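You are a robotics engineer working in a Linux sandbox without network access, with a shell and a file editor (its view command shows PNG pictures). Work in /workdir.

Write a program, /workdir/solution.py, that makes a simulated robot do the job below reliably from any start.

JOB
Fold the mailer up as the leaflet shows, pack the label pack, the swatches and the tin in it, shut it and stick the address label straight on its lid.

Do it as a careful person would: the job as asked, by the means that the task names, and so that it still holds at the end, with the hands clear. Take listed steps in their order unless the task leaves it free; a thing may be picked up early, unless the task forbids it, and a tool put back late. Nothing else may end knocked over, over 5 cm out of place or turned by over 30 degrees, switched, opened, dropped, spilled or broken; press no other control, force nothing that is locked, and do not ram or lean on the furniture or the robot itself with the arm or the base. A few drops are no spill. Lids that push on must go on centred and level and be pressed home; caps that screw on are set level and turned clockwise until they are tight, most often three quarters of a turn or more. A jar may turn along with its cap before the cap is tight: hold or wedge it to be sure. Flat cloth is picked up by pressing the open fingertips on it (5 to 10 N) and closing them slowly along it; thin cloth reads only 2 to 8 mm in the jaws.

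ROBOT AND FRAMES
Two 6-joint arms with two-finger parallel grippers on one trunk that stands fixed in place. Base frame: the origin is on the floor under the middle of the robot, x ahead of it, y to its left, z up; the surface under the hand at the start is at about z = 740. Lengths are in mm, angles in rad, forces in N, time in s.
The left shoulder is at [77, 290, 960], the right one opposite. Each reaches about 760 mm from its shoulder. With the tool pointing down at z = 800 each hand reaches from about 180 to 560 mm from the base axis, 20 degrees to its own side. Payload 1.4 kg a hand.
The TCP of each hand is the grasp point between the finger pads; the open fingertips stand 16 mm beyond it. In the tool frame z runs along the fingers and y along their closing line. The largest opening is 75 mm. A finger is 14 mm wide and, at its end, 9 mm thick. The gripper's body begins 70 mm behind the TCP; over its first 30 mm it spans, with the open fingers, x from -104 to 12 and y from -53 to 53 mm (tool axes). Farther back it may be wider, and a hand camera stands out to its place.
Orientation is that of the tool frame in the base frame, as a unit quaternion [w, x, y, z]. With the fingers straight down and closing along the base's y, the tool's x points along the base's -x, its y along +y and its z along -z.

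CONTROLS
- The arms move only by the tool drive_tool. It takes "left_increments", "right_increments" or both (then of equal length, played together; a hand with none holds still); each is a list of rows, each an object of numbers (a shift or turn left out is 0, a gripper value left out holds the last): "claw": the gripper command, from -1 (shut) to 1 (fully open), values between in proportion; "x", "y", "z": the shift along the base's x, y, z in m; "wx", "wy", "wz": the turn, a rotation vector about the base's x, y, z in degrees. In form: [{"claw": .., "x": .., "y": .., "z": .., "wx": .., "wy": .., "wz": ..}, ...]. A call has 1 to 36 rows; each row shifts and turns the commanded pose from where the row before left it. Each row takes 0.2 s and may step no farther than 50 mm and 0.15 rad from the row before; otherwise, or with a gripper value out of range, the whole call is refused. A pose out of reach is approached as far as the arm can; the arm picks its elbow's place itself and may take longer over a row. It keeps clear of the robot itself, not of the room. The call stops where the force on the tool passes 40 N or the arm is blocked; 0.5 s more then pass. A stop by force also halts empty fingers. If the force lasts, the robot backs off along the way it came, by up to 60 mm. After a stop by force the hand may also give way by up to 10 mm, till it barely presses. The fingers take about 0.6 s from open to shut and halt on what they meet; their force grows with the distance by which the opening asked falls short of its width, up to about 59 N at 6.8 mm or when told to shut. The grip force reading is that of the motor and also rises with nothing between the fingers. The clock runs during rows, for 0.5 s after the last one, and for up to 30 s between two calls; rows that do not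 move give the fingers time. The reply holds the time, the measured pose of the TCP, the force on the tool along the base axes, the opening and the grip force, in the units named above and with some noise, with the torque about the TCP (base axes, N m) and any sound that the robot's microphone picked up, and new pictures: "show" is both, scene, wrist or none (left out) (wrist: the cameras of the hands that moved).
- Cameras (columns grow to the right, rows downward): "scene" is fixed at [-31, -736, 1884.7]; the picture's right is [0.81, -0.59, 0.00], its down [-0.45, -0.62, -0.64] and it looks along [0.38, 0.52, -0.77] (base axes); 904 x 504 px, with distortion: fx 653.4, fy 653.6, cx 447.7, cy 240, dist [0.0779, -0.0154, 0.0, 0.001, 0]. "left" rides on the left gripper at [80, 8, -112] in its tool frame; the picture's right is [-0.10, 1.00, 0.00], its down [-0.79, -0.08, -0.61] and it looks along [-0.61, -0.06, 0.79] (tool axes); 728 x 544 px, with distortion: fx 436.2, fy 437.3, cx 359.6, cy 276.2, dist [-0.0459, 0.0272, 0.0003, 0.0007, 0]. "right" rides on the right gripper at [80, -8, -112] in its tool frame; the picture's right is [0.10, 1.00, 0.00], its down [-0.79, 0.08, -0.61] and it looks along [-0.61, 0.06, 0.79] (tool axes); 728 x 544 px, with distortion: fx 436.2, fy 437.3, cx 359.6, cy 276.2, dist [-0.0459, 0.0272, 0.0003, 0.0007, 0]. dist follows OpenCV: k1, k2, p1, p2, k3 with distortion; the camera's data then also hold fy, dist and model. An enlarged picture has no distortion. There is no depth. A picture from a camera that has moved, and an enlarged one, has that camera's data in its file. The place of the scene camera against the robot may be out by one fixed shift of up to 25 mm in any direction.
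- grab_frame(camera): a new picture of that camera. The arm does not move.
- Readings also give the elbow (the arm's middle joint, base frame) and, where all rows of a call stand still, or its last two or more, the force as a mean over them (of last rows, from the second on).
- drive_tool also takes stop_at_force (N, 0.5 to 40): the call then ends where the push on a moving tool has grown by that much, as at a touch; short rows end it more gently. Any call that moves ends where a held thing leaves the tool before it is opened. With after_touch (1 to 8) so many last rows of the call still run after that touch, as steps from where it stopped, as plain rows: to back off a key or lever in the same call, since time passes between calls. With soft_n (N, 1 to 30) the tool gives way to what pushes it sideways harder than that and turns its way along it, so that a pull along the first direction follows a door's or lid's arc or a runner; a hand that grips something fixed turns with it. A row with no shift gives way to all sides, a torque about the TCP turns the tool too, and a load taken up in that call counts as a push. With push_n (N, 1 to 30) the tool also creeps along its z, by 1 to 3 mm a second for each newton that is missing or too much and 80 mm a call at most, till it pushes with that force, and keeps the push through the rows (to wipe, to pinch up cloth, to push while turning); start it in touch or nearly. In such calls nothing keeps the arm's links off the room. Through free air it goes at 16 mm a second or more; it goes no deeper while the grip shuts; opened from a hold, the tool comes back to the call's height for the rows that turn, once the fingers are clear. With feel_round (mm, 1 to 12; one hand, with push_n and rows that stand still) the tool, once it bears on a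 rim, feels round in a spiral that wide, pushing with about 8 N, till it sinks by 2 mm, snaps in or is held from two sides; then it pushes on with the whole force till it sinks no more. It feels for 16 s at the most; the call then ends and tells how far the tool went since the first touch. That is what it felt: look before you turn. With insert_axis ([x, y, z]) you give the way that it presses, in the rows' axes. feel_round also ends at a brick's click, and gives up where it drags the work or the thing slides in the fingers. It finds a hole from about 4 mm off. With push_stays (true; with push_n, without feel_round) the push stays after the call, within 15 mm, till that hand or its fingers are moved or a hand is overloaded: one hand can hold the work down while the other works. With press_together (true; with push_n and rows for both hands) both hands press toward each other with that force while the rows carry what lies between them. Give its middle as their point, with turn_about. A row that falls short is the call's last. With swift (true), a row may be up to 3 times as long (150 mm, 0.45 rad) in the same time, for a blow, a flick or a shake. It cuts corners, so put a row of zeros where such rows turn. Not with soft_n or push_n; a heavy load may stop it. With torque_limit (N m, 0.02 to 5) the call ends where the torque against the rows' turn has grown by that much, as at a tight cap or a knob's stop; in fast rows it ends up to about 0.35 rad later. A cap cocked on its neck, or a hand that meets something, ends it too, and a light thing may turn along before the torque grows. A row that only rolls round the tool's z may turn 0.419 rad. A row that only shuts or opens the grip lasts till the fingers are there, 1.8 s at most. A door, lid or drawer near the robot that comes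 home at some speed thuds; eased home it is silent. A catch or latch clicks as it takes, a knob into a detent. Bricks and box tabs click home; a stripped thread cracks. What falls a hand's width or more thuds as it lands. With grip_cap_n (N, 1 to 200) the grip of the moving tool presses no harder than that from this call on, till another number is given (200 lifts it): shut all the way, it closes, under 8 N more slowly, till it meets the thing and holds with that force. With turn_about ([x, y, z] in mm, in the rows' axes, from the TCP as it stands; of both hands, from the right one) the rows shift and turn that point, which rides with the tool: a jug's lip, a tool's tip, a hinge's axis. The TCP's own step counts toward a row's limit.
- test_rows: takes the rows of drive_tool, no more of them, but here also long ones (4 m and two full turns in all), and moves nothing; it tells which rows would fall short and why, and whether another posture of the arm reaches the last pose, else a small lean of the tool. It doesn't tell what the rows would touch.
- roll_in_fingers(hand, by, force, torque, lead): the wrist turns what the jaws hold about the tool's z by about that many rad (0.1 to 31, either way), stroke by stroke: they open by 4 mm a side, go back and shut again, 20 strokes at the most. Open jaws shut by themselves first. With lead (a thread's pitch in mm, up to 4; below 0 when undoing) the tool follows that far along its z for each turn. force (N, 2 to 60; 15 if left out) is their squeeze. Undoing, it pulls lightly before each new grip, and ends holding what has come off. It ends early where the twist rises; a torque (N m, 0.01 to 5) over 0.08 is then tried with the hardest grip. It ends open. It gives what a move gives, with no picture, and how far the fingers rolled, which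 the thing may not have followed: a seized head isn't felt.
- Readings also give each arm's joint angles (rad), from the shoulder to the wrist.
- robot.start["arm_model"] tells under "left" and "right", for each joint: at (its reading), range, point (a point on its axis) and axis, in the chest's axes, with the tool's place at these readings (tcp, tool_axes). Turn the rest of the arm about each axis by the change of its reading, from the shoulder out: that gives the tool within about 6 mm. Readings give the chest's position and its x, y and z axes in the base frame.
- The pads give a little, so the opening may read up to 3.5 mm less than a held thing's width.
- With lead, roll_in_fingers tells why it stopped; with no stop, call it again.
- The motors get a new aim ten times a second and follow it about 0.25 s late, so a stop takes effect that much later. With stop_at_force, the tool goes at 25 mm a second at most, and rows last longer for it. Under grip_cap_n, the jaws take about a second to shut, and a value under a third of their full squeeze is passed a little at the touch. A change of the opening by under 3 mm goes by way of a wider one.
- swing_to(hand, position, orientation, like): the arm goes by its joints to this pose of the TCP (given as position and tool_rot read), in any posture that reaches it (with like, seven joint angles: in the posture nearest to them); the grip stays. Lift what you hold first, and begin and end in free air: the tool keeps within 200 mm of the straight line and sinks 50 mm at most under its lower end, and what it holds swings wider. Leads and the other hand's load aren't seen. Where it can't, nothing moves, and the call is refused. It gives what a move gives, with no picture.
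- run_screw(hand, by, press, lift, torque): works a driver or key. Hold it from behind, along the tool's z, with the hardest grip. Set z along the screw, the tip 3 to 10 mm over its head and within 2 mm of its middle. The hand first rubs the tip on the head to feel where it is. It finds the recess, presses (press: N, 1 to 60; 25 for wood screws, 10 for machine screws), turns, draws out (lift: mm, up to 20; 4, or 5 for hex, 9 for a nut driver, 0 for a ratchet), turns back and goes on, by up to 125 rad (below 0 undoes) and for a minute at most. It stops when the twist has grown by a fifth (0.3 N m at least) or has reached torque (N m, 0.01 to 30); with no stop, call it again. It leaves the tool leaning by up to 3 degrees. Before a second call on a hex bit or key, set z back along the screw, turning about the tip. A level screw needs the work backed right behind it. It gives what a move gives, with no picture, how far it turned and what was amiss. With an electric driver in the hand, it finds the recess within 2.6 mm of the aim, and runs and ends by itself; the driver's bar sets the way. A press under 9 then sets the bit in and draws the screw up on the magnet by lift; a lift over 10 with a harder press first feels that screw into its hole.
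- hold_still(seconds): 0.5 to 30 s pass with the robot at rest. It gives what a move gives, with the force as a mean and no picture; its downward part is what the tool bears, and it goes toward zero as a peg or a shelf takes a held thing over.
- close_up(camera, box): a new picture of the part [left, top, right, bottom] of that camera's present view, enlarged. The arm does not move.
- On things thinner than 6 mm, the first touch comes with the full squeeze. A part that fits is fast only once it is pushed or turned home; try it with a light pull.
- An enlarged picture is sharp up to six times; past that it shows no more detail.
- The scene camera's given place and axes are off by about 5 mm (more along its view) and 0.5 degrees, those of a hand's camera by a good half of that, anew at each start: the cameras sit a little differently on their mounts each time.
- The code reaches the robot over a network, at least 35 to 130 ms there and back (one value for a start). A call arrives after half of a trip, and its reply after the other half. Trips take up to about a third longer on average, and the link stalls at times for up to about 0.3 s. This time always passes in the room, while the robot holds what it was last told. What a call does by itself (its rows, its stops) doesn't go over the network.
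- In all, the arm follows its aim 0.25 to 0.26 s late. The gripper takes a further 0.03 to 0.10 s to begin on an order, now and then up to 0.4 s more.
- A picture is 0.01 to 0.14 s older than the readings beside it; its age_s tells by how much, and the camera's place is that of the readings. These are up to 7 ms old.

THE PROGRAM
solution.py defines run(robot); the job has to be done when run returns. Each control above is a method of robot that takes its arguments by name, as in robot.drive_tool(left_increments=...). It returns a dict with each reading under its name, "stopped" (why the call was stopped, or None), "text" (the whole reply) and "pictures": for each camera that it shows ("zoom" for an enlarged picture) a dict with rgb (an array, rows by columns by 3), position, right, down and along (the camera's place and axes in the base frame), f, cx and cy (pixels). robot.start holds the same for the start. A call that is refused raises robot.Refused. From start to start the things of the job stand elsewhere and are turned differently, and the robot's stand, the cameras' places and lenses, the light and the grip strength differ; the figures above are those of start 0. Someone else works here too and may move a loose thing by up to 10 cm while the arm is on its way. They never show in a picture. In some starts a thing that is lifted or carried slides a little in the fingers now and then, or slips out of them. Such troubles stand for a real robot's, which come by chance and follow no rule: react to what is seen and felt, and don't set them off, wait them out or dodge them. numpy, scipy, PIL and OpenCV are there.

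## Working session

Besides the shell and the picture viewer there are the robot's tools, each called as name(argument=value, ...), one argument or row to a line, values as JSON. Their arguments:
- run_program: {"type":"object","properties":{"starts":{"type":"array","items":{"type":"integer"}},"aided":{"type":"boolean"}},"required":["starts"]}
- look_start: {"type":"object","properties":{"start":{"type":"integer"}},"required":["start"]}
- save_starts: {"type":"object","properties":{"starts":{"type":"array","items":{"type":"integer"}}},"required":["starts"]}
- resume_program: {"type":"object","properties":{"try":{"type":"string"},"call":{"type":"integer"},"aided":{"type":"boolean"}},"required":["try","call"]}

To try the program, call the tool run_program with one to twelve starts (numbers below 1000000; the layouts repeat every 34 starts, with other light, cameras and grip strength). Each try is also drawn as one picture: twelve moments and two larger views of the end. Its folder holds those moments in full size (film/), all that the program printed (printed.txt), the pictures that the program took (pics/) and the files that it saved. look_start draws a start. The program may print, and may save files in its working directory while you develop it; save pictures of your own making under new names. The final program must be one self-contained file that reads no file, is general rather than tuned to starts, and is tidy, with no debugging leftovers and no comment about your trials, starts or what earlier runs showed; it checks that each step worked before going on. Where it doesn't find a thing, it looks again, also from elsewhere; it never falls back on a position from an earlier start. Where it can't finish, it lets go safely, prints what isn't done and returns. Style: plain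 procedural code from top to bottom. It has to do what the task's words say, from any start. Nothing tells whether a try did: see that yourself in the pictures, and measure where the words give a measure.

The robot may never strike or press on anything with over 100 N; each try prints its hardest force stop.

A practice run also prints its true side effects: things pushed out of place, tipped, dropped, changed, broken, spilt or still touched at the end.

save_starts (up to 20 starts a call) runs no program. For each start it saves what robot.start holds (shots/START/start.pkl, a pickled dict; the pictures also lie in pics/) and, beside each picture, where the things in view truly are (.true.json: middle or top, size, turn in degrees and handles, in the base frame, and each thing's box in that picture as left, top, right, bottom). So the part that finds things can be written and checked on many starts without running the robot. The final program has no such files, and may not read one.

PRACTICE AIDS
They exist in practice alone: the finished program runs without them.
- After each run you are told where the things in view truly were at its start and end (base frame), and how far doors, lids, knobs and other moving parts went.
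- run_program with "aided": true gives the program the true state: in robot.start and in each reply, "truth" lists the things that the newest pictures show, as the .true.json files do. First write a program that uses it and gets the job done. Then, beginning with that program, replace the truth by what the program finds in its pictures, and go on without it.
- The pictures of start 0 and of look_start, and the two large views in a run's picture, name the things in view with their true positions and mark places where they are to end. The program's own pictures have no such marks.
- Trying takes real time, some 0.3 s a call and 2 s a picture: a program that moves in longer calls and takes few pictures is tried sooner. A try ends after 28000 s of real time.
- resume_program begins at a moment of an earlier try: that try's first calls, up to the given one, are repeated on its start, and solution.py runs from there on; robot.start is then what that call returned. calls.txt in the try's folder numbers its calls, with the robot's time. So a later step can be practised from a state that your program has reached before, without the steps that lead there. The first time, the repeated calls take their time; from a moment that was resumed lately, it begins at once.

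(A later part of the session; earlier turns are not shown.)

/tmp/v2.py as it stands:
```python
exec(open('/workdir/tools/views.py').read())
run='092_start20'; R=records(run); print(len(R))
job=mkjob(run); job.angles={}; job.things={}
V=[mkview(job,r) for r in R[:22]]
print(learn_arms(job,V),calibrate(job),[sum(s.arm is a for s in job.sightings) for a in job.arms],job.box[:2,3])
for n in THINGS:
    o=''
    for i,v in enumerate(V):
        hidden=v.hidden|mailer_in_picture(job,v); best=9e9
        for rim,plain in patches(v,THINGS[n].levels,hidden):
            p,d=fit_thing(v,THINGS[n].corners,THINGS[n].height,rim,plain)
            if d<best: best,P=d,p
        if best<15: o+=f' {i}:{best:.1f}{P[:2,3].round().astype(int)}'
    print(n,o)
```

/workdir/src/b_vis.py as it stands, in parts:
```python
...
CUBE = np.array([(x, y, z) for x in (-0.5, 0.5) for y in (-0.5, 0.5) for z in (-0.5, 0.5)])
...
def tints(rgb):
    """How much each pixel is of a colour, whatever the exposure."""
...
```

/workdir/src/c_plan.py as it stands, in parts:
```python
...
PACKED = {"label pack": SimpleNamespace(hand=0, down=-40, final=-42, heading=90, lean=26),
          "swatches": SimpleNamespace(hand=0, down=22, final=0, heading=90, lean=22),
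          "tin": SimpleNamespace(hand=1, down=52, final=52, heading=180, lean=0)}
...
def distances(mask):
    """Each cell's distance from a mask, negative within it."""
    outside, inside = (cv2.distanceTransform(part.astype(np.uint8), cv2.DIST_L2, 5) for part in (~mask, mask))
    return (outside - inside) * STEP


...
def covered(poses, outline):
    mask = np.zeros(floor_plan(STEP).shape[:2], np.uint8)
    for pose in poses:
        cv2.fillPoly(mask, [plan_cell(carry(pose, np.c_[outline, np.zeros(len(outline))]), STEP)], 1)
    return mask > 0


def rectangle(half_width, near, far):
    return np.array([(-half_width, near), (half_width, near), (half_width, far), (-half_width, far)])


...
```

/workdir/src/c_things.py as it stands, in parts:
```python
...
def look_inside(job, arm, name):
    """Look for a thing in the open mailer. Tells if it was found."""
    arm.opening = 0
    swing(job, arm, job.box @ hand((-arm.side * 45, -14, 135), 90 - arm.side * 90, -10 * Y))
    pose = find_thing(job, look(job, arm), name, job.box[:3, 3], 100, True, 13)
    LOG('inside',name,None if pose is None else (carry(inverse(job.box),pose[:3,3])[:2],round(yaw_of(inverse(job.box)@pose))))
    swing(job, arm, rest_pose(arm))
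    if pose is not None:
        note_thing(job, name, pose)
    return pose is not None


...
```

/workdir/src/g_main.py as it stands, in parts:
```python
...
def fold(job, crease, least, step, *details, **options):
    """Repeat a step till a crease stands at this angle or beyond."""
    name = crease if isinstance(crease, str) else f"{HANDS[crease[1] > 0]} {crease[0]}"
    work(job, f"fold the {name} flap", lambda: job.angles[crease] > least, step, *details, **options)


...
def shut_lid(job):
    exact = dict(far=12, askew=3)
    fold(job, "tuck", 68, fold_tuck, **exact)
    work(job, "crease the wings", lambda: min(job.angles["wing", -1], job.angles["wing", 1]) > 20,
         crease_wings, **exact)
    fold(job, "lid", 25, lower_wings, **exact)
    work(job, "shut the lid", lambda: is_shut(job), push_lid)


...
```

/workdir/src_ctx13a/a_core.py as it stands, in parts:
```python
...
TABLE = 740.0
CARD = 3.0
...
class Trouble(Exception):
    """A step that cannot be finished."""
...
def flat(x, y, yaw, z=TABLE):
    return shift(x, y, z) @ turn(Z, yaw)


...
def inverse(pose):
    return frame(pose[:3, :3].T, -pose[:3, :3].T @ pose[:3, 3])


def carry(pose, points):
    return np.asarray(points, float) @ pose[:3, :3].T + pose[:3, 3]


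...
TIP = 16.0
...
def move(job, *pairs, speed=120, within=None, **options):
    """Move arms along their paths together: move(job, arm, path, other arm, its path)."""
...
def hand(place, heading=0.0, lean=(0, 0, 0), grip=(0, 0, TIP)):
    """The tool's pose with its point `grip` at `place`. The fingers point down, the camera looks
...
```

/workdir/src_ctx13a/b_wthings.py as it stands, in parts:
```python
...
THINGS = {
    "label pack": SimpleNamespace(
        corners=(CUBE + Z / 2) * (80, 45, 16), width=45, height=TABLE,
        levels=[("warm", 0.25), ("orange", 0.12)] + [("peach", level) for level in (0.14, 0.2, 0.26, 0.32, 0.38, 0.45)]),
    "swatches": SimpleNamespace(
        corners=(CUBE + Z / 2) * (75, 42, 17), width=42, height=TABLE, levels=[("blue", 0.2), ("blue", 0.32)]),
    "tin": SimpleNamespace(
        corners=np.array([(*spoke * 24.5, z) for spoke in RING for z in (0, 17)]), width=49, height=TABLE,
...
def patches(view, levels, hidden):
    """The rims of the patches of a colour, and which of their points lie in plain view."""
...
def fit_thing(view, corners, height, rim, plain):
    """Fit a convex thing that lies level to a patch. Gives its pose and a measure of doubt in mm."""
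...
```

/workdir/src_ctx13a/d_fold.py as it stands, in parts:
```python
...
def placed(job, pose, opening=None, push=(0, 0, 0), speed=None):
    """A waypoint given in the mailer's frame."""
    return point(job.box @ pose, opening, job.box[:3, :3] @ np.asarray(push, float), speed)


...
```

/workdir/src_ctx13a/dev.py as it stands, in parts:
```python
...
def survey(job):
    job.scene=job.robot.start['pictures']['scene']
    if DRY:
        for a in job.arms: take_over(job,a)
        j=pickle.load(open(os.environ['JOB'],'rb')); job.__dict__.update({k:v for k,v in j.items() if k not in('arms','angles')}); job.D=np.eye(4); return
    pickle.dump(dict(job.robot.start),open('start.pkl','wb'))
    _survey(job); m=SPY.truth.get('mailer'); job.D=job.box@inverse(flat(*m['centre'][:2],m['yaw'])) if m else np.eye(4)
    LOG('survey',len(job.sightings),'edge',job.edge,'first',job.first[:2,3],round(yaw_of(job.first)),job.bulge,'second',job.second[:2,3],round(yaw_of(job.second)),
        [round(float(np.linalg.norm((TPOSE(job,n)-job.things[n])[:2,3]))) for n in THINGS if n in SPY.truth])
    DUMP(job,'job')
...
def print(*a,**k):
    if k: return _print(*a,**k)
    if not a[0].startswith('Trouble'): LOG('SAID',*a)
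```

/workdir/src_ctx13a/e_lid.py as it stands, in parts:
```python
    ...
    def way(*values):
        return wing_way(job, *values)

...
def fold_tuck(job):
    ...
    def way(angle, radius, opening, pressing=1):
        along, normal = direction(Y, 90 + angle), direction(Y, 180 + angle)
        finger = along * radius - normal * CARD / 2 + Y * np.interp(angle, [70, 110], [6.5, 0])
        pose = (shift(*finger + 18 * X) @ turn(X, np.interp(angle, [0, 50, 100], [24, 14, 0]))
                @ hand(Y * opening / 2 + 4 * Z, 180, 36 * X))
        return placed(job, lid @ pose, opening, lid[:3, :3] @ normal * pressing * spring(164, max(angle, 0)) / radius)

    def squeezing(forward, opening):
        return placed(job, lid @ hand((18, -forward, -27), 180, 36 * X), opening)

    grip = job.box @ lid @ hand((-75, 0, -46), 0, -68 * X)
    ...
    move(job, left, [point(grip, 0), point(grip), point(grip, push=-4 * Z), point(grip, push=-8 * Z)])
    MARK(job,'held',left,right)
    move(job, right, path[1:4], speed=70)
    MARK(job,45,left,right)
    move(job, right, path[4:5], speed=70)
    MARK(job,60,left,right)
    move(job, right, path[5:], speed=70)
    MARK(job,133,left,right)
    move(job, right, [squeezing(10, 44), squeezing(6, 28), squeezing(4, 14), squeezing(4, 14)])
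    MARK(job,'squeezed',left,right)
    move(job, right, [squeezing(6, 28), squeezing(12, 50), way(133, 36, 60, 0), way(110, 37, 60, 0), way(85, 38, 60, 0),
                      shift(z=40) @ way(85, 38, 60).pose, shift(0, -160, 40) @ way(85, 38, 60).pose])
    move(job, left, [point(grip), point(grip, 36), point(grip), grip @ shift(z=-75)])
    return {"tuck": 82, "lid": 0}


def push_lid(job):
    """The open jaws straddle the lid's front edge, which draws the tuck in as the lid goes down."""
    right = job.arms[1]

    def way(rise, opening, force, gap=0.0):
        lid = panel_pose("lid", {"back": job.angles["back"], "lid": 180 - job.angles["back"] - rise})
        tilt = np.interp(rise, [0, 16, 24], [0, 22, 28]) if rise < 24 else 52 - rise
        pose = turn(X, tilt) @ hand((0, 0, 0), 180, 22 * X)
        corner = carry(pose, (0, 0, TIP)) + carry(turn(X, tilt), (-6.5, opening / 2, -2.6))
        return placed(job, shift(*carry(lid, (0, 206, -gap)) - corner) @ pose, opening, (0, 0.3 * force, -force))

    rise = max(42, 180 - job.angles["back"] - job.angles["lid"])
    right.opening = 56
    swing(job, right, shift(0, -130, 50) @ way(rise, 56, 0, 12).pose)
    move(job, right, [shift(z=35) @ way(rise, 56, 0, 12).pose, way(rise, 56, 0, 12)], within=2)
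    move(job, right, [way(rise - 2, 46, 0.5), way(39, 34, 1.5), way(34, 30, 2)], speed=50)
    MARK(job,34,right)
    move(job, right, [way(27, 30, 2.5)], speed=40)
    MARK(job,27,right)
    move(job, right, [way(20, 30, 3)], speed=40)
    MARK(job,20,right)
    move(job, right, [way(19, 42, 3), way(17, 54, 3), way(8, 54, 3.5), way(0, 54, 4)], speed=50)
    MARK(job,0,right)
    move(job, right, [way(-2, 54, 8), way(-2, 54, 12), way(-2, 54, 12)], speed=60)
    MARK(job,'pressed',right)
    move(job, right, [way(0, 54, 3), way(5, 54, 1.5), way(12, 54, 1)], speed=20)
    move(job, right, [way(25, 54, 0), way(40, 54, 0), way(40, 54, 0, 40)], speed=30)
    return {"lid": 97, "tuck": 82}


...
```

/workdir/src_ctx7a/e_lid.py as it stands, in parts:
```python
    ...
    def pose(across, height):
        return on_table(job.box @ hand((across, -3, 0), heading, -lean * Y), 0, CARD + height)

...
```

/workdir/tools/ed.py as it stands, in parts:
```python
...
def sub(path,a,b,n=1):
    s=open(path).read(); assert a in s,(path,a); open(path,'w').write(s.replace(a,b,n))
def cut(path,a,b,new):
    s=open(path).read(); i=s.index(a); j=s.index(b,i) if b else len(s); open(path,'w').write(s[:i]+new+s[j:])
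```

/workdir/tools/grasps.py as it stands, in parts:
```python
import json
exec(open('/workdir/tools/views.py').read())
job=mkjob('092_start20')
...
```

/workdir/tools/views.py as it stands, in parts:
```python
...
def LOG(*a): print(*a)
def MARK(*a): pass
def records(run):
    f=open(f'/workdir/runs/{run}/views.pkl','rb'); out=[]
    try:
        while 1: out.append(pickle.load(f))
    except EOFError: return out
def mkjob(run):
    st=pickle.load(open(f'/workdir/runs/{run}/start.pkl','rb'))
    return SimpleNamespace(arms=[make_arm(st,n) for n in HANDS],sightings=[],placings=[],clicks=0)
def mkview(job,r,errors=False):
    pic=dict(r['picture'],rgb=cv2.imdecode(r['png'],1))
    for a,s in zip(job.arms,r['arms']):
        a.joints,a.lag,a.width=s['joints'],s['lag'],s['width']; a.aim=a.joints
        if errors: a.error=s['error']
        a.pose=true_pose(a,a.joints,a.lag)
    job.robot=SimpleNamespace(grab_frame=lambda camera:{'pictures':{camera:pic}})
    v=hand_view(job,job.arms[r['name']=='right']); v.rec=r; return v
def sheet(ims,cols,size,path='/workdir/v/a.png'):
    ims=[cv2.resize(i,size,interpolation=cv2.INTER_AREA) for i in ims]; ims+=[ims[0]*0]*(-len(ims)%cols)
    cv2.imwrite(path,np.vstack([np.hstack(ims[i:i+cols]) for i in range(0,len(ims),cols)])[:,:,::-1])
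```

```bash
cd /workdir; for r in runs/089_start{22,4} runs/091_start{15,22,4} runs/092_start{2,25,26,9}; do f=$r/log.txt; n=$(grep -n ' clamp ' $f | head -1 | cut -d: -f1); [ -z "$n" ] && continue; echo "$r"; tail -n +$n $f | awk '/\] (34|27|20|0|pressed) /{ match($0,/ r:tip.* w[0-9]+/); s=substr($0,RSTART+6,RLENGTH-6); match($0,/ F[=~][-0-9]+ B[=~][-0-9]+ L[=~][-0-9]+ T[=~][-0-9]+/); t=substr($0,RSTART,RLENGTH); print "   ",$3,s,t; if($3=="pressed")exit} /==>.*lid:/{print "   ",$0}' | grep -v pressed | tr -s ' ' | cut -c1-120; done
```

```text
runs/089_start4
 [563 916s] ==> (366,-5,-90) sh0.73 lid:37 w-:83 w+:83
 0 [ 10. -43.4 73.8] err[3.5 7.2 5.4] F[ 2.1 -2.5 7.3] w50 F=90 B=84 L=90 T=42
runs/091_start15
 [589 981s] ==> (379,2,-89) sh0.70 lid:43 w-:88 i-:95!99 w+:87
 34 [ 7.5 -20.1 112.4] err[ 1. -0.9 2.1] F[-1.5 0.6 2.8] w30 F=90 B=84 L=63 T=104
 27 [ 7.6 -25.3 100.9] err[ 1.1 -1.2 1.2] F[-1.6 -0.4 3. ] w30 F=90 B=84 L=70 T=104
 20 [ 7.3 -26.5 89.5] err[ 0.8 1.8 -0.9] F[0.9 0.3 3.8] w30 F=90 B=84 L=77 T=98
 0 [ 9.6 -36.4 67.6] err[ 3.1 9.8 -0.8] F[ 2.1 -2.2 2.4] w54 F=90 B=84 L=95 T=84
runs/091_start22
 [596 953s] ==> (382,1,-90) sh0.82 lid:44 w-:89 w+:89 i+:96!91
 34 [ 7.2 -18.5 112.9] err[0.7 1.2 2.6] F[-1.1 0.7 2.6] w33 F=89 B=84 L=60 T=109
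 27 [ 7.6 -22.4 101.4] err[1.1 2.2 1.6] F[-1.5 0.9 2.6] w33 F=89 B=84 L=66 T=113
 20 [ 7.8 -25.4 87.7] err[ 1.3 3.5 -2.8] F[-0.3 0.2 5.1] w33 F=89 B=85 L=75 T=115
 0 [ 5.2 -33.9 67.5] err[-1.3 12.9 -0.9] F[ 2. -1.7 3.1] w54 F=89 B=85 L=93 T=90
runs/091_start4
 [647 1043s] ==> (379,1,-89) sh0.81 lid:41 w-:85 w+:90
 34 [ 8.1 -22.6 112.2] err[ 1.6 -3.7 1.9] F[-1.4 -0.3 4.1] w30 F=90 B=84 L=63 T=104
 27 [ 8. -27.7 99.6] err[ 1.5 -3.8 -0.1] F[-1.6 -0.5 3.1] w30 F=90 B=84 L=71 T=104
 20 [ 10. -27.7 86.8] err[ 3.5 0.5 -3.6] F[ 0.4 -0.2 2.9] w30 F=90 B=84 L=80 T=94
 0 [ 13. -40.1 65.2] err[ 6.5 6. -3.1] F[ 2.5 -2.7 3.4] w54 F=90 B=84 L=97 T=82
runs/092_start2
 [583 989s] ==> (378,-1,-91) sh0.81 lid:42 w-:87 w+:87
 34 [ 8.6 -21.8 112.8] err[ 2.1 -2.9 2.5] F[-0.8 0.4 3.9] w29 F=90 B=84 L=62 T=106
 27 [ 8.7 -27.3 100.3] err[ 2.2 -3.5 0.6] F[-1.2 -0. 2.9] w29 F=90 B=84 L=70 T=106
 20 [ 8.1 -28.6 87.5] err[ 1.6 -0.5 -2.8] F[-0.3 -1.1 5. ] w30 F=90 B=84 L=78 T=104
 0 [ 8.5 -35.7 66.2] err[ 2. 10.3 -2.1] F[ 1.4 -1.5 2.1] w54 F=90 B=84 L=96 T=84
runs/092_start25
 [672 1109s] ==> (391,3,-90) sh0.76 lid:42 w-:87 w+:88
 34 [ 7.1 -20.3 114.3] err[ 0.6 -0.5 3.9] F[-0.3 1. 3. ] w30 F=90 B=85 L=61 T=104
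 27 [ 7.2 -25.6 102.5] err[ 0.7 -0.7 2.7] F[-1.6 -0.2 3.8] w30 F=90 B=85 L=68 T=103
 20 [ 7.2 -29.3 89.6] err[ 0.7 -0.2 -0.9] F[ 0. -0.3 4. ] w30 F=90 B=85 L=77 T=102
 0 [ 7.6 -35.9 68. ] err[ 1.1 11.1 -0.4] F[ 1.4 -2. 2.3] w54 F=90 B=85 L=94 T=85
runs/092_start26
 [658 1069s] ==> (377,-5,-92) sh0.77 lid:41 w-:87 w+:89
 34 [ 7.7 -20.8 111.2] err[ 1.2 -1.9 1. ] F[-1. 1.1 2.5] w30 F=90 B=84 L=63 T=108
 27 [ 7.4 -25.8 100.3] err[ 0.9 -1.8 0.6] F[-1.4 0.1 2. ] w30 F=90 B=84 L=70 T=107
 20 [ 7.9 -29.7 87.4] err[ 1.4 -1.5 -3. ] F[0.4 0.5 4.3] w30 F=90 B=84 L=78 T=103
 0 [ 8.8 -35.7 65.7] err[ 2.3 10.4 -2.6] F[ 1.9 -2.7 3.4] w54 F=90 B=84 L=96 T=83
runs/092_start9
 [620 1012s] ==> (377,3,-89) sh0.77 lid:41 tuck:72!65 w-:85 w+:90
 34 [ 7.1 -24.7 111.2] err[ 0.6 -4.7 0.9] F[-0.8 0.5 4.3] w29 F=89 B=85 L=64 T=94
 27 [ 6.8 -27.5 103.6] err[ 0.3 -2.5 3.8] F[-1.6 0. 5.5] w30 F=89 B=85 L=67 T=96
 20 [ 2.5 -22. 101.7] err[-4. 7.2 11.2] F[ 2.1 -3.3 11.9] w30 F=89 B=85 L=68 T=96
 0 [ 8.9 -38.3 73.3] err[2.4 8.8 4.9] F[ 3. -3.5 7.7] w54 F=89 B=85 L=89 T=45
```

```bash
cd /workdir/src; python3 - <<'P'
exec(open('/workdir/tools/ed.py').read())
sub('e_lid.py','''    def squeezing(forward, opening):
        return placed(job, lid @ hand((18, -forward, -27), 180, 36 * X), opening)
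''','''    def squeezing(forward, opening, press=0):
        return placed(job, lid @ hand((18, -forward, -29), 180, 36 * X), opening, -press * Z)
''')
sub('e_lid.py','''    move(job, right, [squeezing(10, 44), squeezing(6, 28), squeezing(4, 14), squeezing(4, 14)])
''','''    move(job, right, [squeezing(10, 44, 2), squeezing(6, 28, 2), squeezing(4, 21, 2)])
    depth = -carry(inverse(job.box @ lid) @ right.pose, TIP * Z)[2]
    LOG('depth',round(depth,1))
    move(job, right, [squeezing(4, np.clip(0.53 * depth - 2.5, 7, 17), 2)] * 3)
''')
cut('e_lid.py','''    move(job, right, [way(rise - 2, 46, 0.5), way(39, 34, 1.5)''','''    move(job, right, [way(19, 42, 3)''','''    for opening in (26, 21, 17):
        move(job, right, [way(rise - 2, 46, 0.5), way(39, opening + 5, 1.5), way(34, opening, 2)], speed=50)
        MARK(job,34,right)
        move(job, right, [way(27, opening, 2.5), way(20, opening, 3)], speed=40)
        MARK(job,20,right)
        if right.pose[2, 3] - right.goal[2, 3] < 5.5:
            break
        move(job, right, [way(30, opening, 1), way(38, 46, 0.5), way(rise, 56, 0)], speed=40)
    else:
        raise Trouble("the tuck flap does not go in")
''')
sub('g_main.py','fold(job, "tuck", 68, fold_tuck','fold(job, "tuck", 74, fold_tuck')
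P
cd ..; cat > /tmp/v5.py <<'P'
exec(open('/workdir/tools/views.py').read())
ims=[]
for run in ('092_start2','092_start25','092_start26','092_start9'):
    R=records(run); job=mkjob(run)
    for r in R:
        if isinstance(r['tag'],str) and r['tag'].startswith('inside swatches'):
            job.box,job.angles=r['box'],r['angles']; v=mkview(job,r,True); n='swatches'; ims.append(v.picture['rgb'])
            for rim,plain in patches(v,THINGS[n].levels,v.hidden):
                p,d=fit_thing(v,THINGS[n].corners,TABLE+CARD,rim,plain); print(run,len(rim),plain.mean().round(2),round(d,1),None if p is None else carry(inverse(job.box),p[:3,3]))
            m=(v.tints['blue']>0.2)&~v.hidden; ims.append(np.dstack([m*255,v.hidden*120,m*255]).astype(np.uint8))
sheet(ims,4,(320,240))
P
python3 -W ignore /tmp/v5.py
```

```text
092_start2 510 0.62 inf None
092_start2 370 0.86 inf None
092_start2 202 1.0 inf None
092_start25 211 0.88 inf None
092_start25 310 0.85 inf None
092_start25 975 0.58 inf None
092_start25 110 0.8 inf None
092_start25 316 0.91 inf None
092_start25 1333 0.88 inf None
092_start25 101 0.82 inf None
092_start26 516 0.63 inf None
092_start26 381 0.93 inf None
092_start26 802 0.86 inf None
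092_start26 225 1.0 inf None
092_start9 500 0.63 inf None
092_start9 71 1.0 inf None
092_start9 358 0.82 inf None
092_start9 503 0.65 inf None
092_start9 290 0.91 inf None
```

View /workdir/v/a.png

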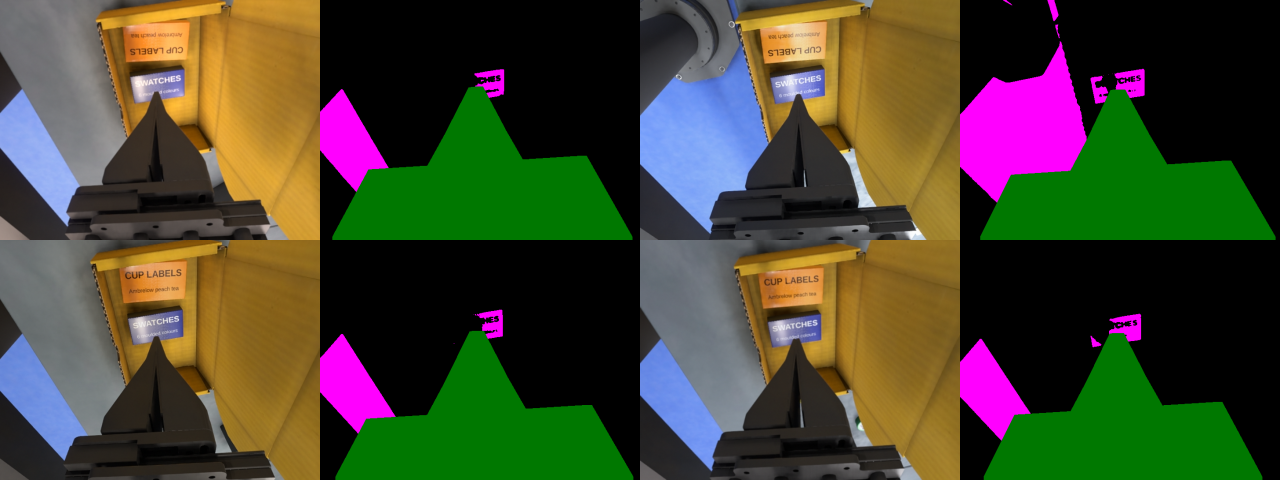

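```bash
cd /workdir/src; python3 - <<'P'
exec(open('/workdir/tools/ed.py').read())
sub('c_things.py','hand((-arm.side * 45, -14, 135)','hand((PACKED[name].final - arm.side * 4, -14, 135)')
sub('b_wthings.py','''        corners=(CUBE + Z / 2) * (75, 42, 17), width=42, height=TABLE, levels=[("blue", 0.2), ("blue", 0.32)]),''','''        corners=(CUBE + Z / 2) * (75, 42, 17), width=42, height=TABLE,
        levels=[("blue", level) for level in (-0.1, 0.08, 0.2, 0.32)]),''')
P
cd ..; python3 -W ignore /tmp/v5.py | grep -v inf; python3 -W ignore /tmp/v2.py | grep swat; ./mk; cat dr; for n in 11 16 9 25 2 26; do cp runs/092_start$n/job.pkl v/job$n.pkl; done; ./dr 11 16
```

```text
092_start2 380 0.73 3.2 [ 6.  -2.4  3. ]
092_start2 326 0.75 8.8 [10.9  0.1  3. ]
092_start25 377 0.76 2.9 [ 4.3 -1.8  3. ]
092_start25 373 0.76 3.3 [ 4.5 -1.7  3. ]
092_start26 378 0.77 3.1 [ 4.1 -1.9  3. ]
092_start9 369 0.76 3.0 [ 6.1 -3.8  3. ]
092_start9 476 0.82 3.4 [ 6.6 -3.7  3. ]
swatches  0:1.4[357 422] 2:2.2[357 424] 7:2.7[356 424] 11:9.9[ 256 -144] 15:3.4[357 423] 19:10.4[ 259 -199]
#!/bin/bash
cd /workdir; export OMP_NUM_THREADS=1
for n in "$@"; do (JOB=/workdir/v/job$n.pkl python3 -W ignore tools/dry.py $n 2>&1 | grep -E '!!|EXC|time|rror|Trouble' | sed 's/STAGES.//' | tail -12 > /tmp/dr$n.txt) & done; wait
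for n in "$@"; do echo "# $n"; cat /tmp/dr$n.txt; done
# 11
[293 445s] EXC AttributeError("'types.SimpleNamespace' objec
AttributeError: 'types.SimpleNamespace' object has no attribute 'third'
# 16
[22 32s] !! fold_mailer/park/set_down hands 468  table 33 TRUNK right 15
[303 464s] EXC AttributeError("'types.SimpleNamespace' objec
AttributeError: 'types.SimpleNamespace' object has no attribute 'third'
```

```bash
cd /workdir/src; python3 - <<'P'
exec(open('/workdir/tools/ed.py').read())
sub('dev.py',"job.D=np.eye(4); return","job.D=np.eye(4); job.third=flat(np.clip(job.edge+64,385,405),0,-90); job.swept=distances((job.swept<0)|covered([job.third],rectangle(195,-60,200))); return")
P
cd ..; ./mk; ./dr 11 16; grep park /tmp/dry11/log.txt /tmp/dry16/log.txt | cut -c1-120
```

```text
# 11
# 16
[22 32s] !! fold_mailer/park/set_down hands 468  table 33 TRUNK right 15
/tmp/dry11/log.txt:[10 13s] park label pack [420.3 313.6] [400. 332.] 0
/tmp/dry16/log.txt:[10 13s] park swatches [427.2 268.3] [512. 332.] 0
/tmp/dry16/log.txt:[20 29s] park tin [ 673.2 -337.8] [ 348. -312.] 38
/tmp/dry16/log.txt:[22 32s] !! fold_mailer/park/set_down hands 468  table 33 TRUNK right 15
```

```bash
cd /workdir; tail -3 /tmp/dry11/log.txt | cut -c1-150; JOB=/workdir/v/job11.pkl python3 -W ignore tools/dry.py 11 2>&1 | tail -8 | cut -c1-200
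```

```text
[467 707s] final label 1 [0. 0. 0.] -0.0
[471 709s] SAID The mailer is folded, packed, shut and labelled.
[471 709s] SAID time 709
[471 709s] SAID The mailer is folded, packed, shut and label
```

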